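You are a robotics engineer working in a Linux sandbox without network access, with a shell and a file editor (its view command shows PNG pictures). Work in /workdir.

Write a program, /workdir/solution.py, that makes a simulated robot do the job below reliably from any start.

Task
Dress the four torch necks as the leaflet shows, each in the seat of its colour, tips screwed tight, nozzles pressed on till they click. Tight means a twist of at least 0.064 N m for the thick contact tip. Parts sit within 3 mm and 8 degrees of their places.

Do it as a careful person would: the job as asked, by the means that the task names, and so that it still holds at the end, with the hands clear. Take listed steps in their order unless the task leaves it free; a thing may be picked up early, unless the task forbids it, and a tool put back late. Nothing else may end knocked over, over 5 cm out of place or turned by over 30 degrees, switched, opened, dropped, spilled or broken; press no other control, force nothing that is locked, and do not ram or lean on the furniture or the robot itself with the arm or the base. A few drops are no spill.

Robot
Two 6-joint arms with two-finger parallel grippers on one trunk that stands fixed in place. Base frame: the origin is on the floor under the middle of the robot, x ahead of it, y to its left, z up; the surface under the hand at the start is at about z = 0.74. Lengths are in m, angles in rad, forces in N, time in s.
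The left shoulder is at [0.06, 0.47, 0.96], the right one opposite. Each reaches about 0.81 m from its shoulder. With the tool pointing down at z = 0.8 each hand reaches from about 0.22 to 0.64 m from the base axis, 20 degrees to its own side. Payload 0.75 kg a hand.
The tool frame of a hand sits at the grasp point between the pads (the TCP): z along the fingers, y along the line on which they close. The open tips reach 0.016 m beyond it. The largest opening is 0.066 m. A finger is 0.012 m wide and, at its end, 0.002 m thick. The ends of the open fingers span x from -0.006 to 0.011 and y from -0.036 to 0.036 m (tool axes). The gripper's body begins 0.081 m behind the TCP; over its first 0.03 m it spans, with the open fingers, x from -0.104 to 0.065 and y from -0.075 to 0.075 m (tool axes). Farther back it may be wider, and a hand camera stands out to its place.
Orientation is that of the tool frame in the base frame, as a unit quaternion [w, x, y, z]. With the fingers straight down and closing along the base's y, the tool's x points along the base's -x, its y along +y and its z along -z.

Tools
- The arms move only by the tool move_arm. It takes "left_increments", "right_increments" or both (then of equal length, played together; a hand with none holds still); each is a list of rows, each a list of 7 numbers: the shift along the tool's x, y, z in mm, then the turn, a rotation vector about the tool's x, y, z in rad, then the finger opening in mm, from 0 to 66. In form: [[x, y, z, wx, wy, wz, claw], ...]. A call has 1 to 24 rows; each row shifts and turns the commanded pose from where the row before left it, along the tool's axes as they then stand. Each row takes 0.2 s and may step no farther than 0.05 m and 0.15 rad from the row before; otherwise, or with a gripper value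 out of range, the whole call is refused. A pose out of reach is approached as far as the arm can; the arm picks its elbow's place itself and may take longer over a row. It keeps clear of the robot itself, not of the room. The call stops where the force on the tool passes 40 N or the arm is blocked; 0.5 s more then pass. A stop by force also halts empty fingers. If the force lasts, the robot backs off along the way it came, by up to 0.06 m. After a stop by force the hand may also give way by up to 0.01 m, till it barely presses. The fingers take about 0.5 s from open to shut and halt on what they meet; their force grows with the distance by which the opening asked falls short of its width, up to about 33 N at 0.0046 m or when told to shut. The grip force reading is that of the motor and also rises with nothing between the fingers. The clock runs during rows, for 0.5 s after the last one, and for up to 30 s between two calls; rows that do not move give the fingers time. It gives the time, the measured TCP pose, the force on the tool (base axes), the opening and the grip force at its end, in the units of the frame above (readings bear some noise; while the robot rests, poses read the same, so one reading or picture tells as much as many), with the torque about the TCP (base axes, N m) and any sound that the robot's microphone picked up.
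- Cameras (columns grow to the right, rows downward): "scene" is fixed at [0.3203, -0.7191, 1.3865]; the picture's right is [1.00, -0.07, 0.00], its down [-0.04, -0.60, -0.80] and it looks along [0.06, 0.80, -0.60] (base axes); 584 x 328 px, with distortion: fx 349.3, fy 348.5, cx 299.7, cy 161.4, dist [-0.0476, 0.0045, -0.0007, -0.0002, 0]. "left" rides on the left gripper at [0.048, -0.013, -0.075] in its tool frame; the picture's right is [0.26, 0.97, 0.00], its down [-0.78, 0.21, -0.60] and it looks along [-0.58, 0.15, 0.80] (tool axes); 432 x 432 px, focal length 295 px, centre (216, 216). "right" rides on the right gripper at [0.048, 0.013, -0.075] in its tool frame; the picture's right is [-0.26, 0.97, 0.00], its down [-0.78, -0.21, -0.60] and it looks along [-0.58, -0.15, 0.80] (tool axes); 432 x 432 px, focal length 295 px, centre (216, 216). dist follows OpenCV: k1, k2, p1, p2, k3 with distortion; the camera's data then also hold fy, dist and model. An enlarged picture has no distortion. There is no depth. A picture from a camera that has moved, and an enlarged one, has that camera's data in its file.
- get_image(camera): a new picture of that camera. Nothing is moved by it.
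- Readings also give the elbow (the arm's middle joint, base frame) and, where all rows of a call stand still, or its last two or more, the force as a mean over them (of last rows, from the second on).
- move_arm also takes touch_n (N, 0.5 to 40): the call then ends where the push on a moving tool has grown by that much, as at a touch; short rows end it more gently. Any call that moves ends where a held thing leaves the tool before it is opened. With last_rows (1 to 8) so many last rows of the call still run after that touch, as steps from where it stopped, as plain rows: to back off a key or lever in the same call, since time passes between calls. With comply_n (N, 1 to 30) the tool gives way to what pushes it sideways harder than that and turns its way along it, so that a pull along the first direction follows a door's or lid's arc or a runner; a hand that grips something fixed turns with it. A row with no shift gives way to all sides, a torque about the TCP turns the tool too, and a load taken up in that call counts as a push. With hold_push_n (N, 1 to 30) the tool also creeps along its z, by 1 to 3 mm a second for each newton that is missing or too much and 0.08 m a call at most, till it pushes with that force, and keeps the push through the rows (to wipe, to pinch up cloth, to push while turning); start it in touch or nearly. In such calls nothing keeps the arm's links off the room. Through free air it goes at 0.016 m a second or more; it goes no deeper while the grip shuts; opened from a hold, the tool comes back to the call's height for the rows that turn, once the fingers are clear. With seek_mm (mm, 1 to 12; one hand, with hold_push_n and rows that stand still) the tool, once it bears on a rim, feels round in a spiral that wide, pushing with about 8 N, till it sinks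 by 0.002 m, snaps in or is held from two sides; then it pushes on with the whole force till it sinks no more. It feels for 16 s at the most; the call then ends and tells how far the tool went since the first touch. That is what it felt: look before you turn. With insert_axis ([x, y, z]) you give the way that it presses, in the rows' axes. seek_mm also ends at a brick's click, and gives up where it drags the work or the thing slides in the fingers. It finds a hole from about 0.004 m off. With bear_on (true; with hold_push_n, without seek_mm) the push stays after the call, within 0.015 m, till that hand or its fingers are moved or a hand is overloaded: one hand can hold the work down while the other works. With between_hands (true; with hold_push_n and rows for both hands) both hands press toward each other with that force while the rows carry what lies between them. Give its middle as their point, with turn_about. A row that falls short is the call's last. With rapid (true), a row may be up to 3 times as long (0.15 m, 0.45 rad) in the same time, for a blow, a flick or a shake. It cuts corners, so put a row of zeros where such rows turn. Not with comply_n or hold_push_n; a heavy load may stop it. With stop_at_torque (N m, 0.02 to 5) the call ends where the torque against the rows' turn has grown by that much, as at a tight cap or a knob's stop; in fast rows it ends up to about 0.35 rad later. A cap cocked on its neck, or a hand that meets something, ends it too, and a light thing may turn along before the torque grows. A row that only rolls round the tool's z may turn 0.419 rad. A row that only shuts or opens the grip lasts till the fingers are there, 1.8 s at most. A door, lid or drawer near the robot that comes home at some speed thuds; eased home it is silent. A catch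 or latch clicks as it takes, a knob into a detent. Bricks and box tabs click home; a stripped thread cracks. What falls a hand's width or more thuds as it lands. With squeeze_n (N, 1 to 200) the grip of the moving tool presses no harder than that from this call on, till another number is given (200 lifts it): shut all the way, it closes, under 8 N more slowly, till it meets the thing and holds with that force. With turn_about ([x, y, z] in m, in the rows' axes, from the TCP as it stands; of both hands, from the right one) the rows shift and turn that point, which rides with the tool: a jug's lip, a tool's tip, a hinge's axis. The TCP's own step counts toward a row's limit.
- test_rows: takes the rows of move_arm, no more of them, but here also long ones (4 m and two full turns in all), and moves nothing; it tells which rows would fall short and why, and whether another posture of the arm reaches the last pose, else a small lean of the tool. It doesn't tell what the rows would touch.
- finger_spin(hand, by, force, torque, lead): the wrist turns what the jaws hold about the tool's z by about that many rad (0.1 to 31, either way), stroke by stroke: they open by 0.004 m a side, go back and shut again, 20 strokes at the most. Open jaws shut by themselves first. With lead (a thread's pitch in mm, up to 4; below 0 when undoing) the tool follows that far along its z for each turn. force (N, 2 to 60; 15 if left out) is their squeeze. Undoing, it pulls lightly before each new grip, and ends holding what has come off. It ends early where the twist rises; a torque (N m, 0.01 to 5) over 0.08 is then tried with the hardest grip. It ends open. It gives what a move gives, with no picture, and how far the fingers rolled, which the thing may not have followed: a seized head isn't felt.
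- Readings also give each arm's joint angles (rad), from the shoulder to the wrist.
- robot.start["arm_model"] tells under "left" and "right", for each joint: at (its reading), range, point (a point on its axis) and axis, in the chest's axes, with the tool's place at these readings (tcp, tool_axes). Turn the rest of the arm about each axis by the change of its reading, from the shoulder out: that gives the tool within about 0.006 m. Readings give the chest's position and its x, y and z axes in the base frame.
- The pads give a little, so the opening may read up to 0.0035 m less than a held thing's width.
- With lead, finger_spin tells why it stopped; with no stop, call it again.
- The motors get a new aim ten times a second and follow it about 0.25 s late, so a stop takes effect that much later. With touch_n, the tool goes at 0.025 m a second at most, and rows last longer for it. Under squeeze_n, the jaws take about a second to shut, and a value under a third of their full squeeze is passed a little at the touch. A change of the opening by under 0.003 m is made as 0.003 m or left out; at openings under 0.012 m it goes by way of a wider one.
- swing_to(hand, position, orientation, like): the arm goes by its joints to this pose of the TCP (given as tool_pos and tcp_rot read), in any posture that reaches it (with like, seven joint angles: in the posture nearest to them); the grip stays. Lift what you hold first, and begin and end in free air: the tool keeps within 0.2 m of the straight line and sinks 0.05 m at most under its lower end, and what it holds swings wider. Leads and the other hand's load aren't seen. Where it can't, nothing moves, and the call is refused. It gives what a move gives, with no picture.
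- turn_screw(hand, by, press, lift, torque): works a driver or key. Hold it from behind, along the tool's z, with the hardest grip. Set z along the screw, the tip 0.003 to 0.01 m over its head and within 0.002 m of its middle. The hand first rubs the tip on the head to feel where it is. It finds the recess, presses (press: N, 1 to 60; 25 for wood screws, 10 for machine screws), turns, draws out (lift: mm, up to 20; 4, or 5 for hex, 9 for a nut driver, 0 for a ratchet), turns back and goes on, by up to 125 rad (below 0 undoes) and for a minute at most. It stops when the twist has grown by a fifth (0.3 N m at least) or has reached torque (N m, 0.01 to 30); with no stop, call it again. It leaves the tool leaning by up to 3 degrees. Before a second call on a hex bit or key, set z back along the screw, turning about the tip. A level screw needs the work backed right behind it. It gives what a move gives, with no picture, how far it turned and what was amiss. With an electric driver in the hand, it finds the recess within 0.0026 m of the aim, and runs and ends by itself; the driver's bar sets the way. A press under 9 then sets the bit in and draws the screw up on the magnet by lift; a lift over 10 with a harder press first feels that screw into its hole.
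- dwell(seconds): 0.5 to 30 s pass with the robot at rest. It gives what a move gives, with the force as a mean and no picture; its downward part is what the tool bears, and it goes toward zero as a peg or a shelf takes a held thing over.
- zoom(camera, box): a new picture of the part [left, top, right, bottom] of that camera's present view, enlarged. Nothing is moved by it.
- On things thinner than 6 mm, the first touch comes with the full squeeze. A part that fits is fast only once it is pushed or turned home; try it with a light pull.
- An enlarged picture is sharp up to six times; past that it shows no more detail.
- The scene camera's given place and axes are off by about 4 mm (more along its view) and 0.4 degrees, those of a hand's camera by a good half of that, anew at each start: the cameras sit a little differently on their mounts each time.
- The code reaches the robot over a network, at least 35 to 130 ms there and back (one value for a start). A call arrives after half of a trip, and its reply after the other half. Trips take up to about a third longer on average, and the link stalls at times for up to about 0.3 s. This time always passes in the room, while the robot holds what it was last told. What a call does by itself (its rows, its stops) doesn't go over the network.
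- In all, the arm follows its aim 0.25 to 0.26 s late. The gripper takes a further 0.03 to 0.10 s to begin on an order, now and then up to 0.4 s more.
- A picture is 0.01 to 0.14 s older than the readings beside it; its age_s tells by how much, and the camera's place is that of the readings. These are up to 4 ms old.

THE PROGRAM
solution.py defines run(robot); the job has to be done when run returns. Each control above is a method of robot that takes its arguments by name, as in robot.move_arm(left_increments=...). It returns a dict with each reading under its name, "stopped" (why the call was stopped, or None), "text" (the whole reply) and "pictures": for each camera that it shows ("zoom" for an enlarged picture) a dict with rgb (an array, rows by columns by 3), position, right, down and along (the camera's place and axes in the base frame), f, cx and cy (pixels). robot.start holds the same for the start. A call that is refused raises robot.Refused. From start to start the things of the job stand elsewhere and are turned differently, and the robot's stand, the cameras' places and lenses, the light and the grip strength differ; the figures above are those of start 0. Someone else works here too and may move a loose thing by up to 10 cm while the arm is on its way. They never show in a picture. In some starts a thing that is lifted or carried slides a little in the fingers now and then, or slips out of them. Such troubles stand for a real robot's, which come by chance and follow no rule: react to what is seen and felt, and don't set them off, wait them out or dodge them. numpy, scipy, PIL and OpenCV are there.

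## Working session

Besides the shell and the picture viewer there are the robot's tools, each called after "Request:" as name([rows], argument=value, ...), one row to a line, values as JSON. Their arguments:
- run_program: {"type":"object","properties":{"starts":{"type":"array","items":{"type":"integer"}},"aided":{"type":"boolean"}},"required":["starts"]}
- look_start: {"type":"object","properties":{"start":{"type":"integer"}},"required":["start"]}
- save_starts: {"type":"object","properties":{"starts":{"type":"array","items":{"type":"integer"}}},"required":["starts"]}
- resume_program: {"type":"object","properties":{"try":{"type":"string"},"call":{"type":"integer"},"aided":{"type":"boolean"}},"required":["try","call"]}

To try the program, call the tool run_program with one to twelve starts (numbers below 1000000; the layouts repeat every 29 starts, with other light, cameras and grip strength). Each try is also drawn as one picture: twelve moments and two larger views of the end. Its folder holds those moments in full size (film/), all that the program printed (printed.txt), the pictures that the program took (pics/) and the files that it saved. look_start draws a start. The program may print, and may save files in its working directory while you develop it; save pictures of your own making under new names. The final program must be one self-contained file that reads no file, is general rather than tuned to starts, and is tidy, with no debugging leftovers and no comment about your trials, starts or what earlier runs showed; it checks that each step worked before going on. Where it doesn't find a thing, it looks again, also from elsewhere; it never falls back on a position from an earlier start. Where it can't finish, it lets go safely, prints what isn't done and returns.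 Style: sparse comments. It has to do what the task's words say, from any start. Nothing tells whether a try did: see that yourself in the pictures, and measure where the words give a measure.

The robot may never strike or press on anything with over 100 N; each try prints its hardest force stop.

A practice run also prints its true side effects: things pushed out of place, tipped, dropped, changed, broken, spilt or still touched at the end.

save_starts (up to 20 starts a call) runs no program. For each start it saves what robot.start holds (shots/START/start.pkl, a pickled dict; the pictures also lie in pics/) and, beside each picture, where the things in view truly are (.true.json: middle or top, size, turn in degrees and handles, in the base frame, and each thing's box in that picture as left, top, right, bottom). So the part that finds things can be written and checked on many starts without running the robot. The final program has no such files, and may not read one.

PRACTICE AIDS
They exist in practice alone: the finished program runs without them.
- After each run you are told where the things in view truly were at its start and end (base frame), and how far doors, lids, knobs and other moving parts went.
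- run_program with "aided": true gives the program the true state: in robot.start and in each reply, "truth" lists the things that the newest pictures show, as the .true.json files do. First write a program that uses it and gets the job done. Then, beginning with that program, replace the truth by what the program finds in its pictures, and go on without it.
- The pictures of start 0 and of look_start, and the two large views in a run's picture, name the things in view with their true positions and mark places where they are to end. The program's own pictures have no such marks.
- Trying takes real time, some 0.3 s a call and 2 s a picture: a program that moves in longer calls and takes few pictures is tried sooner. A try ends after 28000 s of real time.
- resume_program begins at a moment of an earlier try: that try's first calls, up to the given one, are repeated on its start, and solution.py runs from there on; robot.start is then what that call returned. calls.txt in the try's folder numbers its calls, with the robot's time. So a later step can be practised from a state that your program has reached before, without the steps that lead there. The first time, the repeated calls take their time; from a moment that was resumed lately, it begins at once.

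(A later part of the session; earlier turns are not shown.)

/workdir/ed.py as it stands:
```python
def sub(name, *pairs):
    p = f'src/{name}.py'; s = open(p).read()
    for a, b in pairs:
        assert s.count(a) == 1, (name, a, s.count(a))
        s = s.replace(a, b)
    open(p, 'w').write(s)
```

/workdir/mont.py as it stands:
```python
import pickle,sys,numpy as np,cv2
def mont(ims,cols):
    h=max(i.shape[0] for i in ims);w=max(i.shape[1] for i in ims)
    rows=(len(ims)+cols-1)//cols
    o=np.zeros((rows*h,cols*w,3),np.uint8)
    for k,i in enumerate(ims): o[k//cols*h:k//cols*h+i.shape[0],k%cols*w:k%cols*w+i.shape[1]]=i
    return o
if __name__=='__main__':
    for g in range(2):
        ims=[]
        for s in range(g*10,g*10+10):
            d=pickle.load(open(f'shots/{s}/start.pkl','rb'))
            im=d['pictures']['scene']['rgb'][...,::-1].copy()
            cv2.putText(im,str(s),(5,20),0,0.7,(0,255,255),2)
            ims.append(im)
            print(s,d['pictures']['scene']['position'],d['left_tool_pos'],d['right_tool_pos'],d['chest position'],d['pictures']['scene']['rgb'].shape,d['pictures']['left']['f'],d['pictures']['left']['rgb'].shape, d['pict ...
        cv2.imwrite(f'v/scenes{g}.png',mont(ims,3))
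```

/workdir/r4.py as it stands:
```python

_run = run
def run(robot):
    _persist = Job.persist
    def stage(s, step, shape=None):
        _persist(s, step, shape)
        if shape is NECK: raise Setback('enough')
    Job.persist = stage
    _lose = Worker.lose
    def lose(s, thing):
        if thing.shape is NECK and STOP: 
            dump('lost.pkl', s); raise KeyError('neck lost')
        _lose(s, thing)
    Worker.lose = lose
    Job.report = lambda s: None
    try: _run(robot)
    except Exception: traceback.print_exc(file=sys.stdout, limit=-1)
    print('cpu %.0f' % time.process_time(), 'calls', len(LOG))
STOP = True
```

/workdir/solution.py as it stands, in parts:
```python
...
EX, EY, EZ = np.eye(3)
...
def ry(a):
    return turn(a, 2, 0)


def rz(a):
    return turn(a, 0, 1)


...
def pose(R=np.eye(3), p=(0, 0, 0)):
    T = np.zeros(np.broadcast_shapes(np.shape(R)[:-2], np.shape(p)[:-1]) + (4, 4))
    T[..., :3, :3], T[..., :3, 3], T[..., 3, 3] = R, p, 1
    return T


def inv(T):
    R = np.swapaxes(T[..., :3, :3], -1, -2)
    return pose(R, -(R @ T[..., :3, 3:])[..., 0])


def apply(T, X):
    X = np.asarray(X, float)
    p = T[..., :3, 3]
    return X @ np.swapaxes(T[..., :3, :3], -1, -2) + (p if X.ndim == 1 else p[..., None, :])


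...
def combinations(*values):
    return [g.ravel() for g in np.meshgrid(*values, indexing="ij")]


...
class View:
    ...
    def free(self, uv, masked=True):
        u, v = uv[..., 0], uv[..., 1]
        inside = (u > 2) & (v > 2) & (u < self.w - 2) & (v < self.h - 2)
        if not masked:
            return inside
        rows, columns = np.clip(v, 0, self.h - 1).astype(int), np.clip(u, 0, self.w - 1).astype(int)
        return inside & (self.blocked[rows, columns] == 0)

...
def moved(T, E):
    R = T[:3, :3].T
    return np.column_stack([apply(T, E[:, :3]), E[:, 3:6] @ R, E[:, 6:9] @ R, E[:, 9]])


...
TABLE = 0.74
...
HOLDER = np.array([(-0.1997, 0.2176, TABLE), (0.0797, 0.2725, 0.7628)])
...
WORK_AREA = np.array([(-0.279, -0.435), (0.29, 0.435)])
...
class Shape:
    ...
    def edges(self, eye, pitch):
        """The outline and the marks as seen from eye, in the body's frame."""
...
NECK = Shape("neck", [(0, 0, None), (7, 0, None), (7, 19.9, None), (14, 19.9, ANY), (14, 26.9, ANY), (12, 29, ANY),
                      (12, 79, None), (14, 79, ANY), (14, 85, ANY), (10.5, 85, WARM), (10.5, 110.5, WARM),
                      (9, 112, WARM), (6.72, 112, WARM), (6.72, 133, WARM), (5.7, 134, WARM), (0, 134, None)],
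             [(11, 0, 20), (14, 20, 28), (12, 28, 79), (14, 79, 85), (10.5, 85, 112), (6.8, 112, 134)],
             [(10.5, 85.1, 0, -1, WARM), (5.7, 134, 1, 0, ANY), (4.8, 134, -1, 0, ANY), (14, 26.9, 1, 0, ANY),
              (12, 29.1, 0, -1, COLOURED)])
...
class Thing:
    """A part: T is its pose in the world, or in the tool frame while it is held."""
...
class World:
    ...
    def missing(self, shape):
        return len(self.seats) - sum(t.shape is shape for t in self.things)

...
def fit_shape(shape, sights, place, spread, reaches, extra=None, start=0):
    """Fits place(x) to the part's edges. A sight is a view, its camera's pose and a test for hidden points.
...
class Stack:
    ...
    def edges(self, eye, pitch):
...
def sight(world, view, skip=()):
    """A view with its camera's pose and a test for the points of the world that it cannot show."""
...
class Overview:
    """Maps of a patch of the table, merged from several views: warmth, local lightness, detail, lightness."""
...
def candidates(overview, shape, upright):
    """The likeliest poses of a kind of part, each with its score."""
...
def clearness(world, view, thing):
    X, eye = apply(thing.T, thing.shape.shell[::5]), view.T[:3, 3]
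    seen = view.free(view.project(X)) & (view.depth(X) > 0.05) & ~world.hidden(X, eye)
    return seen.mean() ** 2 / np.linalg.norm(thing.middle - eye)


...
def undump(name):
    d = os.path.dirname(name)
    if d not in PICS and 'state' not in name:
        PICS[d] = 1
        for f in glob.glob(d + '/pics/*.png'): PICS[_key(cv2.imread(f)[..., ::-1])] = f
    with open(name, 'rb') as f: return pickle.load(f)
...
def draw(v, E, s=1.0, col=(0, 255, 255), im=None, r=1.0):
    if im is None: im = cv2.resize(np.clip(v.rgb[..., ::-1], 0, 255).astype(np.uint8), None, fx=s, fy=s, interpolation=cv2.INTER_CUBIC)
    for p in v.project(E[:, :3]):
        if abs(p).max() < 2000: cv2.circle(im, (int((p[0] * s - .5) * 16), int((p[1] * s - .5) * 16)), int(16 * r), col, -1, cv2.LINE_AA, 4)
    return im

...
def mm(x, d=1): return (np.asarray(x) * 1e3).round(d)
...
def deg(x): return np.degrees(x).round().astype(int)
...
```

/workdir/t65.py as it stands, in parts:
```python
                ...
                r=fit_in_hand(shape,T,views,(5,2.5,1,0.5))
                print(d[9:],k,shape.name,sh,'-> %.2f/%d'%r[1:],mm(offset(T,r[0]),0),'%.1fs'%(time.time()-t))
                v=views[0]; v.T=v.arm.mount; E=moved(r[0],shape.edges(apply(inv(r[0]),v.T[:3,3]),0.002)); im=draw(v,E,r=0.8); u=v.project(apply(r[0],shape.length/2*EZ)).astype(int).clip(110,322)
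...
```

```bash
cd /workdir && cat src/{kin,view,shapes,world,arm,bench,parts,find,plan,skills,job}.py > solution.py && python -m py_compile solution.py && awk 'length>120' solution.py | wc -l && cp solution.py final_073.py && cp -r src src_073 && diff final_068.py final_073.py | head -90
```

```text
0
902a903,911
>     def release(self, opening):
>         """Opens the fingers; if the hand then springs aside, it is led back, so that no finger can catch the part."""
>         q, T = self.q, self.T
>         self.grip(opening)
>         if abs((inv(T) @ self.T)[1, 3]) > 0.002:
>             sprung = np.sign(self.q - q) * (np.abs(self.q - q) > self.DEAD)
>             self.cmd = np.where(sprung, self.q - self.droop + sprung * self.SLACK, self.cmd)
>             self.follow([q])
> 
1888a1898,1902
>     def place_in_hand(self, arm, views):
>         T, share, _ = fit_in_hand(arm.held.shape, arm.held.T, views, (5, 2.5, 1, 0.5))
>         if share > 0.35:
>             arm.held.T = T
> 
1892,1894c1906
<         T, share, _ = fit_in_hand(thing.shape, thing.T, views, (5, 2.5, 1, 0.5))
<         if share > 0.35:
<             thing.T = T
---
>         self.place_in_hand(arm, views)
1908c1920
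<         arm.grip(widest(self.world, arm, [arm.T], np.sign(arm.q[4]), openings, skip))
---
>         arm.release(widest(self.world, arm, [arm.T], np.sign(arm.q[4]), openings, skip))
2027c2039,2040
<         shape, point = arm.held.shape, arm.held.T[:3, 3]
---
>         thing = arm.held
>         shape, point = thing.shape, thing.T[:3, 3]
2030c2043
<             return mouth[2] - apply(arm.T, point)[2]
---
>             return mouth[2] - (arm.T @ thing.T)[2, 3]
2048,2051c2061,2070
<         """Frees a neck that jams on its way down to this height by feeling round; pushing would only tip it."""
<         for _ in range(3):
<             if 0.004 < (arm.T @ arm.held.T)[2, 3] - height < FOOT - 0.0035:
<                 arm.seek()
---
>         """Feels round while a neck jams on its way down to this height; gives how far it is seen to be above it.
> 
>         Pushing would only tip it, and the hand's own way tells little, since the neck may slide in the fingers.
>         """
>         for tries in (3, 2, 1, 0):
>             self.place_in_hand(arm, [arm.picture()])
>             proud = (arm.T @ arm.held.T)[2, 3] - height
>             if not (tries and 0.004 < proud < FOOT - 0.0035):
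>                 return proud
>             arm.seek()
2064,2065c2083,2085
<         if thing.shape is NECK:
<             self.unjam(arm, height)
---
>         if thing.shape is NECK and self.unjam(arm, height) > FOOT - 0.0035:
>             arm.glide(shifted(arm.T, FOOT * EZ))
>             raise Setback(f"the {thing} has not gone into {station}")
```

Request:
run_program(starts=[132,101,105,78])

```text
start 132: the program ran to its end; ended at 2783 s after 1532 calls; force stops 0; side effects: none; picture: runs/073_start132/film.png
truly, at the start (base frame, m): white torch neck middle [0.45, 0.315, 0.811], turned -70.0 degrees; insulator ring middle [0.374, 0.202, 0.745], turned -112.0 degrees; gas diffuser middle [0.388, -0.22, 0.749], turned 86.0 degrees; blue torch neck middle [0.31, 0.315, 0.811], turned -125.0 degrees; insulator ring middle [0.285, -0.112, 0.745], turned -120.0 degrees; gas diffuser middle [0.31, 0.181, 0.749], turned 6.0 degrees; red torch neck middle [0.52, 0.315, 0.811], turned -30.0 degrees; insulator ring middle [0.549, 0.249, 0.745], turned 159.0 degrees; gas diffuser middle [0.478, -0.199, 0.749], turned -91.0 degrees; green torch neck middle [0.38, 0.315, 0.811], turned -90.0 degrees; insulator ring middle [0.389, 0.257, 0.745], turned 167.0 degrees; gas diffuser middle [0.282, 0.019, 0.749], turned -31.0 degrees; thick contact tip middle [0.295, 0.125, 0.746], turned -123.0 degrees; wide gas nozzle middle [0.528, -0.005, 0.754], turned 79.0 degrees; thick contact tip middle [0.553, -0.147, 0.746], turned -148.0 degrees; wide gas nozzle middle [0.357, -0.171, 0.754], turned 174.0 degrees
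truly, at the end (base frame, m): white torch neck middle [0.475, 0.178, 0.819], turned -91.0 degrees; insulator ring middle [0.475, 0.106, 0.842], turned 17.0 degrees; blue torch neck middle [0.475, 0.106, 0.819], turned -90.0 degrees; insulator ring middle [0.475, -0.038, 0.842], turned -172.0 degrees; red torch neck middle [0.475, 0.034, 0.819], turned -91.0 degrees; insulator ring middle [0.475, 0.034, 0.842], turned 157.0 degrees; green torch neck middle [0.475, -0.038, 0.819], turned 89.0 degrees; insulator ring middle [0.475, 0.178, 0.842], turned 62.0 degrees; wide gas nozzle middle [0.476, 0.177, 0.881], turned 40.0 degrees; wide gas nozzle middle [0.475, 0.106, 0.88], turned -167.0 degrees; thick contact tip middle [0.475, -0.038, 0.895], turned -87.0 degrees; wide gas nozzle middle [0.476, -0.038, 0.881], turned -118.0 degrees; wide gas nozzle middle [0.476, 0.034, 0.881], turned -154.0 degrees; blue tip box middle [0.28, -0.488, 0.752], turned -96.0 degrees; yellow roll box middle [0.285, -0.39, 0.755], turned -82.0 degrees; orange nozzle box middle [0.375, -0.475, 0.755], turned -86.0 degrees
setback: the ring is not where it was seen
All four necks are dressed.

start 101: the program ran to its end; ended at 1777 s after 688 calls; force stops 0; side effects: none; picture: runs/073_start101/film.png
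truly, at the start (base frame, m): white torch neck middle [0.45, 0.315, 0.811], turned -70.0 degrees; insulator ring middle [0.402, 0.216, 0.745], turned -123.0 degrees; gas diffuser middle [0.492, -0.145, 0.749], turned 160.0 degrees; blue torch neck middle [0.31, 0.315, 0.811], turned -125.0 degrees; insulator ring middle [0.432, 0.37, 0.745], turned -149.0 degrees; gas diffuser middle [0.55, 0.027, 0.749], turned -23.0 degrees; red torch neck middle [0.52, 0.315, 0.811], turned -30.0 degrees; insulator ring middle [0.253, -0.06, 0.745], turned 180.0 degrees; gas diffuser middle [0.612, -0.176, 0.749], turned -46.0 degrees; green torch neck middle [0.38, 0.315, 0.811], turned -90.0 degrees; insulator ring middle [0.342, 0.203, 0.745], turned -117.0 degrees; gas diffuser middle [0.552, 0.159, 0.749], turned 162.0 degrees; thick contact tip middle [0.58, 0.213, 0.746], turned 139.0 degrees; wide gas nozzle middle [0.545, -0.253, 0.754], turned 139.0 degrees; thick contact tip middle [0.528, 0.207, 0.746], turned -132.0 degrees; wide gas nozzle middle [0.287, -0.162, 0.754], turned -129.0 degrees
truly, at the end (base frame, m): white torch neck middle [0.45, 0.315, 0.811], turned -70.0 degrees; insulator ring middle [0.416, 0.193, 0.745], turned -73.0 degrees; gas diffuser middle [0.492, -0.145, 0.749], turned 160.0 degrees; blue torch neck middle [0.31, 0.315, 0.811], turned -125.0 degrees; insulator ring middle [0.432, 0.37, 0.745], turned -149.0 degrees; gas diffuser middle [0.299, 0.179, 0.749], turned -19.0 degrees; red torch neck middle [0.52, 0.315, 0.811], turned -30.0 degrees; insulator ring middle [0.253, -0.06, 0.745], turned 180.0 degrees; gas diffuser middle [0.612, -0.176, 0.749], turned -46.0 degrees; green torch neck middle [0.391, 0.226, 0.759], turned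 174.0 degrees; insulator ring middle [0.342, 0.203, 0.745], turned -117.0 degrees; gas diffuser middle [0.552, 0.159, 0.749], turned 162.0 degrees; thick contact tip middle [0.58, 0.213, 0.746], turned 139.0 degrees; wide gas nozzle middle [0.545, -0.253, 0.754], turned 139.0 degrees; thick contact tip middle [0.26, 0.137, 0.746], turned 170.0 degrees; wide gas nozzle middle [0.287, -0.162, 0.754], turned -129.0 degrees
setback: stopped in row 4 (left hand): the held thing left the tool; the commanded pose is now the measured one
setback: the green neck is not where it was seen
setback: a neck is missing
setback: a neck is missing
setback: a neck is missing
setback: a neck is missing
setback: a neck is missing
setback: a neck is missing
giving up: a neck is missing
Not done: the neck on the white seat, the neck on the blue seat, the neck on the red seat, the neck on the green seat, the ring on the white seat, the ring on the blue seat, the ring on the red seat, the ring on the green seat, the diffuser on the white seat, the diffuser on the blue seat, the diffuser on the red seat, the diffuser on the green seat, the tip on the white seat, the tip on the blue seat, the tip on the red seat, the tip on the green seat, the nozzle on the white seat, the nozzle on the blue seat, the nozzle on the red seat, the nozzle on the green seat

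start 105: the program ran to its end; ended at 2891 s after 1485 calls; force stops 0; side effects: none; picture: runs/073_start105/film.png
truly, at the start (base frame, m): white torch neck middle [0.5, 0.065, 0.811], turned -70.0 degrees; insulator ring middle [0.471, -0.001, 0.745], turned 145.0 degrees; gas diffuser middle [0.594, -0.369, 0.749], turned -2.0 degrees; blue torch neck middle [0.36, 0.065, 0.811], turned -125.0 degrees; insulator ring middle [0.468, -0.057, 0.745], turned -56.0 degrees; gas diffuser middle [0.422, -0.355, 0.749], turned -64.0 degrees; red torch neck middle [0.57, 0.065, 0.811], turned -30.0 degrees; insulator ring middle [0.35, -0.155, 0.745], turned -84.0 degrees; gas diffuser middle [0.603, -0.197, 0.749], turned -86.0 degrees; green torch neck middle [0.43, 0.065, 0.811], turned -90.0 degrees; insulator ring middle [0.314, -0.245, 0.745], turned 12.0 degrees; gas diffuser middle [0.636, -0.342, 0.749], turned 114.0 degrees; thick contact tip middle [0.447, -0.18, 0.746], turned -60.0 degrees; wide gas nozzle middle [0.302, -0.388, 0.754], turned -11.0 degrees; thick contact tip middle [0.485, -0.366, 0.746], turned -67.0 degrees; wide gas nozzle middle [0.402, -0.412, 0.754], turned 180.0 degrees
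truly, at the end (base frame, m): white torch neck middle [0.525, -0.072, 0.819], turned -90.0 degrees; blue torch neck middle [0.525, -0.144, 0.819], turned -91.0 degrees; insulator ring middle [0.525, -0.072, 0.842], turned -53.0 degrees; gas diffuser middle [0.525, -0.072, 0.873], turned -175.0 degrees; red torch neck middle [0.525, -0.216, 0.819], turned -91.0 degrees; insulator ring middle [0.525, -0.216, 0.842], turned -156.0 degrees; green torch neck middle [0.525, -0.288, 0.819], turned -90.0 degrees; insulator ring middle [0.525, -0.288, 0.842], turned -132.0 degrees; gas diffuser middle [0.526, -0.144, 0.873], turned 89.0 degrees; thick contact tip middle [0.525, -0.288, 0.895], turned -157.0 degrees; wide gas nozzle middle [0.525, -0.288, 0.88], turned -160.0 degrees; thick contact tip middle [0.525, -0.144, 0.895], turned -159.0 degrees; wide gas nozzle middle [0.525, -0.072, 0.881], turned -71.0 degrees; thick contact tip middle [0.525, -0.072, 0.895], turned -142.0 degrees; wide gas nozzle middle [0.526, -0.215, 0.881], turned -151.0 degrees; yellow roll box middle [0.335, -0.64, 0.755], turned -82.0 degrees
setback: a colour cannot be seen
setback: the nozzle is not where it was seen
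All four necks are dressed.

start 78: the program ran to its end; ended at 3037 s after 1697 calls; force stops 0; side effects: none; picture: runs/073_start78/film.png
truly, at the start (base frame, m): white torch neck middle [0.5, 0.265, 0.811], turned -70.0 degrees; insulator ring middle [0.455, 0.17, 0.745], turned 137.0 degrees; gas diffuser middle [0.326, -0.057, 0.749], turned 96.0 degrees; blue torch neck middle [0.36, 0.265, 0.811], turned -125.0 degrees; insulator ring middle [0.584, 0.193, 0.745], turned -19.0 degrees; gas diffuser middle [0.377, -0.058, 0.749], turned -118.0 degrees; red torch neck middle [0.57, 0.265, 0.811], turned -30.0 degrees; insulator ring middle [0.407, -0.181, 0.745], turned -175.0 degrees; gas diffuser middle [0.395, -0.127, 0.749], turned -137.0 degrees; green torch neck middle [0.43, 0.265, 0.811], turned -90.0 degrees; insulator ring middle [0.292, 0.021, 0.745], turned 118.0 degrees; gas diffuser middle [0.323, -0.282, 0.749], turned 173.0 degrees; thick contact tip middle [0.465, -0.042, 0.746], turned -165.0 degrees; wide gas nozzle middle [0.322, 0.087, 0.754], turned -147.0 degrees; thick contact tip middle [0.626, -0.156, 0.746], turned 127.0 degrees; wide gas nozzle middle [0.4, -0.252, 0.754], turned 96.0 degrees
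truly, at the end (base frame, m): white torch neck middle [0.525, 0.128, 0.819], turned -90.0 degrees; insulator ring middle [0.526, 0.128, 0.842], turned 157.0 degrees; blue torch neck middle [0.525, 0.056, 0.819], turned -90.0 degrees; insulator ring middle [0.525, 0.057, 0.842], turned 22.0 degrees; red torch neck middle [0.525, -0.016, 0.819], turned -91.0 degrees; insulator ring middle [0.525, -0.015, 0.842], turned -85.0 degrees; green torch neck middle [0.525, -0.088, 0.819], turned 90.0 degrees; insulator ring middle [0.526, -0.088, 0.842], turned 96.0 degrees; wide gas nozzle middle [0.525, 0.128, 0.88], turned 146.0 degrees; thick contact tip middle [0.525, -0.088, 0.895], turned -110.0 degrees; wide gas nozzle middle [0.525, 0.056, 0.88], turned 131.0 degrees; wide gas nozzle middle [0.525, -0.015, 0.881], turned -171.0 degrees; wide gas nozzle middle [0.525, -0.087, 0.881], turned -125.0 degrees; yellow roll box middle [0.335, -0.44, 0.755], turned -82.0 degrees; blue tip box middle [0.33, -0.538, 0.752], turned -96.0 degrees; orange nozzle box middle [0.425, -0.525, 0.755], turned -86.0 degrees
setback: the diffuser is not where it was seen
setback: stopped in row 8 (right hand): the held thing left the tool; the commanded pose is now the measured one
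All four necks are dressed.
```

```bash
cd /workdir && python - <<'E'
from ed import sub
sub('parts', ('''def foot_edges(eye):''', '''def fit_aslant(shape, T, sights):
    """Fits a long part that lies near T, either way round, with its height and slope free."""
    middle, yaw = apply(T, shape.length / 2 * EZ), np.arctan2(T[1, 2], T[0, 2])

    def fit(turn_, slope, along):
        def place(x):
            R = rz(yaw + turn_ + x[3]) @ ry(np.pi / 2 + x[4])
            return pose(R, middle + x[:3] + (along - shape.length / 2) * R[:, 2])
        return fit_shape(shape, sights, place, [0.01] * 3 + [0.3] * 2, (8, 4, 2, 1.5), start=(0, 0, 0, 0, slope))
    return max(map(fit, *combinations((0, np.pi), (-0.25, 0, 0.25), (-0.012, 0, 0.012))), key=support)


def foot_edges(eye):'''))
E
./mk r4.py; cp final_073.py solution.py; ls runs/072_start71/s0*.pkl; cat > t93.py <<'E'
exec(open('off.py').read())
import glob,time
world, views = undump(sorted(glob.glob('runs/072_start71/s0*.pkl'))[int(sys.argv[1])])
print(len(views), world.missing(NECK), HOLDER)
for floor in TABLE + np.array(eval(sys.argv[2])):
    t = time.process_time()
    for score, T in candidates(Overview(world, views, WORK_AREA, floor), NECK, False)[:6]:
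        thing = Thing(NECK, T)
        best = sorted(views, key=lambda v: -clearness(world, v, thing))[:3]
        P, share, count = fit_aslant(NECK, T, [sight(world, v) for v in best])
        print('%.3f %.2f' % (floor, score), mm(thing.middle, 0), deg(np.arctan2(T[1, 2], T[0, 2])), '-> %.2f/%d' % (share, count), mm(apply(P, 0.067 * EZ), 0), P[:3, 2].round(2))
        if np.linalg.norm(thing.middle[:2] - (-0.017, 0.261)) < 0.04:
            cv2.imwrite('v/a%d.jpg' % round(1e3 * (floor - TABLE)), np.hstack([draw(v, moved(P, NECK.edges(apply(inv(P), v.T[:3, 3]), 0.003)), 1.3) for v in best]))
    print('%.0f s' % (time.process_time() - t))
E
(timeout 100 python t93.py 1 "(0,0.024)" > o1.txt 2>&1 &) ; timeout 100 python t93.py 1 "(0.012,0.036)"; sleep 2; cat o1.txt
```

```text
runs/072_start71/s0077.pkl
runs/072_start71/s0192.pkl
runs/072_start71/s0461.pkl
runs/072_start71/s0544.pkl
runs/072_start71/s0626.pkl
runs/072_start71/s0708.pkl
runs/072_start71/s0789.pkl
runs/072_start71/s0873.pkl
runs/072_start71/s0959.pkl
21 0 [[-0.1997  0.2176  0.74  ]
 [ 0.0797  0.2725  0.7628]]
0.752 0.60 [  56. -422.  766.] 0 -> 0.13/751 [  71. -430.  759.] [-1.    0.06 -0.01]
0.752 0.52 [ 174. -351.  766.] 0 -> 0.18/407 [ 186. -354.  768.] [ 1.    0.04 -0.01]
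0.752 0.49 [ 132. -351.  766.] 0 -> 0.18/686 [ 145. -357.  762.] [1.   0.06 0.03]
0.752 0.49 [ 132. -349.  766.] 0 -> 0.16/703 [ 145. -356.  763.] [0.99 0.08 0.07]
0.752 0.49 [ 132. -348.  766.] 0 -> 0.12/689 [ 146. -355.  764.] [0.99 0.1  0.04]
0.752 0.49 [ 132. -346.  766.] 0 -> 0.12/585 [ 149. -343.  757.] [ 0.98 -0.02 -0.21]
10 s
0.776 0.47 [ 146. -340.  790.] 0 -> 0.13/575 [ 160. -345.  787.] [1.   0.05 0.  ]
0.776 0.47 [ 146. -339.  790.] 0 -> 0.12/625 [ 159. -345.  788.] [0.99 0.09 0.09]
0.776 0.47 [ 146. -337.  790.] 0 -> 0.14/540 [ 157. -344.  791.] [ 1.    0.01 -0.08]
0.776 0.47 [ 146. -336.  790.] 0 -> 0.11/568 [ 161. -333.  784.] [ 0.99 -0.03 -0.16]
0.776 0.45 [  95. -340.  790.] 0 -> 0.08/725 [ 106. -345.  784.] [ 0.95  0.   -0.32]
0.776 0.45 [  95. -339.  790.] 0 -> 0.09/813 [  81. -342.  792.] [ 0.95 -0.06 -0.3 ]
11 s
21 0 [[-0.1997  0.2176  0.74  ]
 [ 0.0797  0.2725  0.7628]]
0.740 0.53 [ 189. -357.  754.] 0 -> 0.24/310 [ 203. -361.  754.] [1.   0.05 0.02]
0.740 0.52 [ 134. -355.  754.] 0 -> 0.20/693 [ 134. -361.  753.] [ 1.    0.04 -0.01]
0.740 0.52 [ 134. -354.  754.] 0 -> 0.19/696 [ 134. -361.  753.] [ 1.    0.05 -0.01]
0.740 0.52 [ 134. -352.  754.] 0 -> 0.15/675 [ 146. -349.  748.] [ 0.99 -0.02  0.1 ]
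0.740 0.52 [ 101. -351.  754.] 0 -> 0.17/666 [ 110. -348.  749.] [ 0.96 -0.13 -0.23]
0.740 0.51 [  29. -351.  754.] 0 -> 0.19/736 [  14. -353.  737.] [-0.99 -0.07 -0.08]
10 s
0.764 0.56 [  56. -416.  778.] 0 -> 0.08/696 [  40. -419.  778.] [ 0.92 -0.13 -0.36]
0.764 0.50 [ 159. -346.  778.] 0 -> 0.18/490 [ 176. -352.  773.] [0.99 0.08 0.07]
0.764 0.50 [ 159. -345.  778.] 0 -> 0.17/458 [ 175. -352.  774.] [ 1.    0.04 -0.01]
0.764 0.50 [ 159. -343.  778.] 0 -> 0.16/490 [ 175. -350.  776.] [1.   0.06 0.03]
0.764 0.50 [ 159. -342.  778.] 0 -> 0.07/509 [ 172. -340.  777.] [ 0.99 -0.11  0.06]
0.764 0.47 [ 104. -346.  778.] 0 -> 0.13/668 [ 116. -351.  774.] [ 0.96 -0.03 -0.28]
10 s
```

```bash
cd /workdir && cmp solution.py final_073.py && echo same; nproc; diff src/parts.py src_073/parts.py; cat t93.py; grep -n "def " src/find.py src/job.py
```

```text
same
2
57,68d56
< def fit_aslant(shape, T, sights):
<     """Fits a long part that lies near T, either way round, with its height and slope free."""
<     middle, yaw = apply(T, shape.length / 2 * EZ), np.arctan2(T[1, 2], T[0, 2])
< 
<     def fit(turn_, slope, along):
<         def place(x):
<             R = rz(yaw + turn_ + x[3]) @ ry(np.pi / 2 + x[4])
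<             return pose(R, middle + x[:3] + (along - shape.length / 2) * R[:, 2])
<         return fit_shape(shape, sights, place, [0.01] * 3 + [0.3] * 2, (8, 4, 2, 1.5), start=(0, 0, 0, 0, slope))
<     return max(map(fit, *combinations((0, np.pi), (-0.25, 0, 0.25), (-0.012, 0, 0.012))), key=support)
< 
< 
exec(open('off.py').read())
import glob,time
world, views = undump(sorted(glob.glob('runs/072_start71/s0*.pkl'))[int(sys.argv[1])])
print(len(views), world.missing(NECK), HOLDER)
for floor in TABLE + np.array(eval(sys.argv[2])):
    t = time.process_time()
    for score, T in candidates(Overview(world, views, WORK_AREA, floor), NECK, False)[:6]:
        thing = Thing(NECK, T)
        best = sorted(views, key=lambda v: -clearness(world, v, thing))[:3]
        P, share, count = fit_aslant(NECK, T, [sight(world, v) for v in best])
        print('%.3f %.2f' % (floor, score), mm(thing.middle, 0), deg(np.arctan2(T[1, 2], T[0, 2])), '-> %.2f/%d' % (share, count), mm(apply(P, 0.067 * EZ), 0), P[:3, 2].round(2))
        if np.linalg.norm(thing.middle[:2] - (-0.017, 0.261)) < 0.04:
            cv2.imwrite('v/a%d.jpg' % round(1e3 * (floor - TABLE)), np.hstack([draw(v, moved(P, NECK.edges(apply(inv(P), v.T[:3, 3]), 0.003)), 1.3) for v in best]))
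    print('%.0f s' % (time.process_time() - t))
src/find.py:3:def find_leaflet(views):
src/find.py:42:def leaflet_side(views, T, slope, lo, hi):
src/find.py:54:def warmth(rgb):
src/find.py:66:    def __init__(self, world, views, area, floor=TABLE):
src/find.py:81:    def at(self, height):
src/find.py:92:def band(u, v, u0, u1, r0, r1):
src/find.py:96:def patterns(shape, upright, yaw):
src/find.py:123:def resting(shape, upright, xy, yaw, floor=TABLE):
src/find.py:131:def candidates(overview, shape, upright):
src/find.py:153:def clearness(world, view, thing):
src/find.py:159:def is_taken(world, thing):
src/find.py:165:def verified(world, views, overview, shape, upright):
src/find.py:180:def find_parts(world, views, needed):
src/find.py:194:def colour_of(world, views, points):
src/find.py:208:def read_colours(world, views):
src/find.py:216:    def pairs(a, b):
src/job.py:12:    def __init__(self, robot):
src/job.py:17:    def rise_and_rest(self, arm):
src/job.py:24:    def take_sight(self, view, span):
src/job.py:32:    def find_bench(self, arm, guess):
src/job.py:48:    def calibrate(self, arm):
src/job.py:52:        def cost(q):
src/job.py:70:    def sweep(self, arm, targets, distances=(0.33,)):
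src/job.py:78:    def get_bearings(self):
src/job.py:93:    def survey(self, views=()):
src/job.py:116:    def search_stations(self):
src/job.py:126:    def search_necks(self):
src/job.py:139:    def holder(self):
src/job.py:142:    def part_on(self, station, shape):
src/job.py:145:    def clear_corners(self):
src/job.py:160:    def seat_of(self, neck):
src/job.py:163:    def next_neck(self):
src/job.py:206:    def fetch(self, shape, wanted):
src/job.py:235:    def next_part(self, shape, below):
src/job.py:259:    def recover(self):
src/job.py:271:    def persist(self, step, shape=None):
src/job.py:292:    def review(self):
src/job.py:299:    def work(self):
src/job.py:308:    def wind_up(self):
src/job.py:320:    def report(self):
src/job.py:327:def run(robot):
```

```bash
cd /workdir && cat src/find.py
```

```text
def find_leaflet(views):
    """Triangulates the print on the leaflet and lays a plane through it."""
    sift, marks, points = cv2.SIFT_create(500), [], []
    for v in views:
        far = v.on_plane(np.stack(np.meshgrid(np.arange(v.w), np.arange(v.h)), -1), TABLE)[..., 0] > 0.12
        grey = np.clip(v.rgb.mean(2), 0, 255).astype(np.uint8)
        keys, looks = sift.detectAndCompute(grey, np.uint8(far & (v.blocked == 0)))
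        if len(keys) > 20:
            marks.append((v.T[:3, 3], unit(v.rays(np.array([k.pt for k in keys]) + 0.5)), looks))
    for k, (eye, rays, looks) in enumerate(marks):
        for other_eye, other_rays, other_looks in marks[:k]:
            matches = cv2.BFMatcher().knnMatch(looks, other_looks, 2)
            pairs = [(a.queryIdx, a.trainIdx) for a, b in matches if a.distance < 0.75 * b.distance]
            if pairs:
                a, b, gap = rays[np.array(pairs)[:, 0]], other_rays[np.array(pairs)[:, 1]], other_eye - eye
                n = np.cross(a, b)
                size = np.maximum(np.linalg.norm(n, axis=1), 1e-6)
                X = eye + a * ((np.cross(gap, b) * n).sum(1) / size ** 2)[:, None]
                meet = (size > 0.15) & (np.abs(n @ gap) < 0.002 * size)
                points += list(X[meet & (X[:, 2] > TABLE + 0.015) & (X[:, 0] > 0.1)])
    if len(points) < 60:
        return None
    P, best = np.array(points), []
    for a, b, c in np.random.default_rng(0).choice(P, (400, 3)):
        n = np.cross(b - a, c - a)
        if np.linalg.norm(n) > 1e-4 and abs(unit(n)[0]) > 0.6:
            best = max(best, P[np.abs((P - a) @ unit(n)) < 0.003], key=len)
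    if len(best) < 50:
        return None
    middle = best.mean(0)
    n = np.linalg.svd(best - middle, full_matrices=False)[2][2]
    n *= -np.sign(n[0])
    R, slope = rz(np.arctan2(-n[1], -n[0])), np.arccos(n[2])
    T = pose(R, middle - (middle[2] - TABLE) * (EZ + R[:, 0] / np.tan(slope)))
    y = np.sort(apply(inv(T), best)[:, 1])
    left = leaflet_side(views, T, slope, min(y[2], y[-3] - LEAFLET_WIDTH), max(y[-3], y[2] + LEAFLET_WIDTH))
    return Leaflet(T, left - 0.004, left + LEAFLET_WIDTH + 0.004, slope)


def leaflet_side(views, T, slope, lo, hi):
    """Where, between lo and hi, the bright board begins."""
    y, up = np.meshgrid(np.arange(lo - 0.01, hi + 0.01, 0.002), np.arange(0.02, 0.13, 0.005))
    X, steps, n = apply(T, np.dstack([up * np.cos(slope), y, up * np.sin(slope)])), 0, round(LEAFLET_WIDTH / 0.002)
    for v in views:
        uv = v.project(X)
        seen = v.free(uv.reshape(-1, 2)).reshape(y.shape) & (v.depth(X) > 0.05)
        light = np.where(seen, np.log(v.sample(v.rgb, uv).mean(-1) + 12), np.nan)
        steps = steps + np.nansum(np.clip(light[:, 2:] - light[:, :-2], -0.15, 0.15), 0)
    return y[0, 1 + np.argmax(steps[:-n] - steps[n:])]


def warmth(rgb):
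    """How much each pixel looks like copper or like the orange of the rings."""
    r, g, b = np.moveaxis(rgb, -1, 0)
    hue, strength = (g - b) / np.maximum(r - b, 1), np.clip(((r - b) / (r + 12) - 0.16) / 0.16, 0, 1)
    return strength * np.clip((0.68 - hue) / 0.08, 0, 1) * np.clip((hue - 0.06) / 0.06, 0, 1)


class Overview:
    """Maps of a patch of the table, merged from several views: warmth, local lightness, detail, lightness."""

    CELL = 0.0015

    def __init__(self, world, views, area, floor=TABLE):
        self.floor, self.sources = floor, []
        self.xy = np.stack(np.meshgrid(*(np.arange(a, b, self.CELL) for a, b in area.T), indexing="ij"), -1)
        solids = [world.leaflet.corners] + [corners(*b) for b in world.boxes[:4] if b[1, 2] > floor + 0.002]
        solids += [apply(t.T, t.shape.shell) for t in world.things if t.station is not None]
        for v in views:
            free = 1 - v.covered(solids)
            grey = np.log(v.rgb.mean(2) + 12)
            light = grey - np.log(cv2.medianBlur(np.clip(v.rgb.mean(2), 0, 255).astype(np.uint8), 51) + np.float32(12))
            smooth = cv2.GaussianBlur(grey, (0, 0), 0.8)
            detail = cv2.dilate(smooth, np.ones((5, 5))) - cv2.erode(smooth, np.ones((5, 5)))
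            usual = np.percentile(grey[free > 0], 60) if free.any() else 0
            layers = np.dstack([warmth(v.rgb), 2.5 * light, np.maximum(6 * detail - 0.4, 0), 2 * (grey - usual)])
            self.sources.append((v, np.float32(np.clip(layers, -1, 1) * free[..., None]), np.float32(free)))

    def at(self, height):
        X = np.dstack([self.xy, np.full(self.xy.shape[:2], self.floor + height)])
        total, weights = 0, 0.02
        for v, layers, free in self.sources:
            d, uv = v.T[:3, 3] - X, v.project(X)
            weight = np.float32((d[..., 2] ** 2 / (d ** 2).sum(-1)) ** 2 * (v.depth(X) > 0.05))
            total = total + v.sample(layers, uv, cv2.BORDER_CONSTANT) * weight[..., None]
            weights = weights + v.sample(free, uv, cv2.BORDER_CONSTANT) * weight
        return total / weights[..., None]


def band(u, v, u0, u1, r0, r1):
    return (u > u0) & (u < u1) & (np.abs(v) < r0 + (r1 - r0) * (u - u0) / (u1 - u0))


def patterns(shape, upright, yaw):
    """Height and terms (map, weight, region) that tell a part in the maps; regions are given in mm."""
    n = int((shape.length / 2 + 0.02) / Overview.CELL)
    x, y = 1e3 * Overview.CELL * np.mgrid[-n:n + 1, -n:n + 1]
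    r, u, v = np.hypot(x, y), x * np.cos(yaw) + y * np.sin(yaw), y * np.cos(yaw) - x * np.sin(yaw)
    if shape is RING and upright:
        return 0.009, [(0, 1, (r > 11) & (r < 15)), (0, -0.6, r < 7), (0, -0.6, (r > 19) & (r < 23))]
    if shape is RING:
        return 0.018, [(0, 1.2, band(u, v, -6, 6, 14, 14)), (0, -1, (r > 23) & (r < 28))]
    if shape is DIFFUSER and upright:
        return 0.019, [(1, 0.9, (r > 7.5) & (r < 10)), (1, -0.5, r < 6.3), (1, -0.4, (r > 11.3) & (r < 13.5)),
                       (0, -1, r < 11)]
    if shape is DIFFUSER:
        return 0.012, [(3, 2.1, r < 8), (3, -2.1, band(u, v, 14, 20, 6, 8)), (0, -1, r < 11)]
    if shape is NOZZLE and upright:
        return 0.06, [(0, 1, (r > 8) & (r < 11)), (0, -1, (r > 17) & (r < 21))]
    if shape is TIP:
        return 0.006, [(0, 1, band(u, v, -16, 16, 4.5, 4.5)),
                       (0, -1.5, band(u, v, -23, 23, 12, 12) & ~band(u, v, -19, 19, 8, 8))]
    if shape is NOZZLE:
        cone = band(u, v, 13, 32, 12, 9)
        return 0.013, [(0, 0.7, cone), (0, -0.7, band(u, v, -5, 40, 20, 17) & ~band(u, v, 9, 36, 16, 13)),
                       (2, 0.4, band(u, v, -32, 8, 12, 12))]
    body, near, far = (band(u, v, -67 - d, 67 + d, 14 + d, 14 + d) for d in (0, 6, 12))
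    return 0.014, [(2, 0.9, body), (0, -1, body), (2, -0.9, far & ~near)]


def resting(shape, upright, xy, yaw, floor=TABLE):
    """The pose of a part with its middle over xy; a lying one points its top toward yaw."""
    if upright:
        return pose(p=(*xy, floor))
    R = rz(yaw) @ ry(np.pi / 2)
    return pose(R, np.array((*xy, floor + shape.radius)) - R[:, 2] * shape.length / 2)


def candidates(overview, shape, upright):
    """The likeliest poses of a kind of part, each with its score."""
    yaws = [0] if upright else np.arange(0, 6.28 if shape in (NOZZLE, DIFFUSER) else 3.14, np.pi / 12)
    maps, scores = overview.at(patterns(shape, upright, 0)[0]), []
    for yaw in yaws:
        kernels = collections.defaultdict(float)
        for k, weight, region in patterns(shape, upright, yaw)[1]:
            kernels[k] += weight * region / region.sum()
        scores.append(sum(cv2.filter2D(maps[..., k].copy(), -1, np.float32(kernel), borderType=cv2.BORDER_CONSTANT)
                          for k, kernel in kernels.items()))
    # A lying diffuser shows no turn in the maps, but is lighter than the table on all sides.
    best, turn_of = np.percentile(scores, 15 if shape is DIFFUSER else 100, 0), np.argmax(scores, 0)
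    peaks = np.argwhere((best >= cv2.dilate(best, np.ones((13, 13)))) & (best > 0.3))
    return [(best[k], resting(shape, upright, overview.xy[k], yaws[turn_of[k]], overview.floor))
            for k in sorted(map(tuple, peaks), key=lambda k: -best[k])[:12]]


# Kinds of part and whether they stand: as they are laid out, and as they may fall.
USUAL = ((RING, True), (NOZZLE, False), (DIFFUSER, True), (TIP, False))
FALLEN = ((NECK, False), (NOZZLE, True), (DIFFUSER, False), (RING, False))


def clearness(world, view, thing):
    X, eye = apply(thing.T, thing.shape.shell[::5]), view.T[:3, 3]
    seen = view.free(view.project(X)) & (view.depth(X) > 0.05) & ~world.hidden(X, eye)
    return seen.mean() ** 2 / np.linalg.norm(thing.middle - eye)


def is_taken(world, thing):
    axis = apply(thing.T, np.outer((0.25, 0.5, 0.75), thing.shape.length * EZ))
    axis[:, 2] = thing.lowest + 0.006
    return world.gaps(axis, world.phantoms, 0).min() < 0.4 * min(thing.shape.radius, thing.shape.length / 2)


def verified(world, views, overview, shape, upright):
    """The candidates for a kind of part, fitted to their edges, each with its merit; the best first."""
    found = []
    for score, T in candidates(overview, shape, upright):
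        thing = Thing(shape, T)
        afloat = world.gaps(np.append(thing.middle[:2], overview.floor - 0.001)) > 0
        if not afloat and not is_taken(world, thing):
            best = sorted(views, key=lambda v: -clearness(world, v, thing))[:3]
            fitted, share, _ = fit_on_table(shape, T, [sight(world, v) for v in best], (4, 2, 1.5), False)
            thing.T = fitted if share > 0.4 else T
            doubts = sum(g.shape is shape and np.linalg.norm(g.middle - thing.middle) < 0.012 for g in world.ghosts)
            found.append((score + share - 0.15 * doubts, thing))
    return sorted(found, key=lambda f: -f[0])


def find_parts(world, views, needed):
    """Adds the loose parts that the views show with the needed merit, up to four of a kind."""
    tops = [(box[:, :2] + [[-0.03], [0.03]], box[1, 2]) for box in (RAIL, HOLDER, TIP_REST)]
    for area, floor in [(WORK_AREA, TABLE)] + tops:
        overview = None
        for shape, upright in USUAL + FALLEN:
            if world.missing(shape):
                overview = overview or Overview(world, views, area, floor)
                for merit, thing in verified(world, views, overview, shape, upright):
                    if merit > needed and world.missing(shape) and not is_taken(world, thing):
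                        thing.turn_known &= merit > 1.2 and (shape, upright) in USUAL
                        world.things.append(thing)


def colour_of(world, views, points):
    """The hue shares of the points that points(eye) gives, over all views that show them."""
    seen = [np.zeros((0, 3))]
    for v in views:
        X = points(v.T[:3, 3])
        X = X[v.free(v.project(X)) & (v.depth(X) > 0.05) & ~world.hidden(X, v.T[:3, 3])]
        if len(X):
            seen.append(v.sample(v.rgb, v.project(X)))
    seen = np.vstack(seen)
    if len(seen) < 6:
        raise Setback("a colour cannot be seen")
    return np.median(seen / seen.sum(1, keepdims=True), 0)


def read_colours(world, views):
    """Names the seats by their labels and gives each neck the name of the label that is most like it."""
    names = {"white": (1, 1, 1), "red": (4, 1, 1), "green": (1, 2.5, 1.3), "blue": (1, 1.8, 4)}
    necks = [t for t in world.things if t.shape is NECK]
    labels = [colour_of(world, views, lambda eye: c + np.outer((-0.01, 0, 0.01), EY)) for c in LABELS]
    sleeves = [colour_of(world, views, lambda eye: apply(t.T, np.outer((0.036, 0.044, 0.052, 0.06), EZ))
                         + 0.0135 * unit((eye - t.middle) * (1, 1, 0))) for t in necks]

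    def pairs(a, b):
        return zip(*linear_sum_assignment(np.linalg.norm(np.array(a)[:, None] - np.array(b), axis=-1)))
    for i, j in pairs(labels, [np.divide(c, sum(c)) for c in names.values()]):
        world.seats[i].colour = list(names)[j]
    for i, j in pairs(sleeves, labels):
        necks[i].colour = world.seats[j].colour
```

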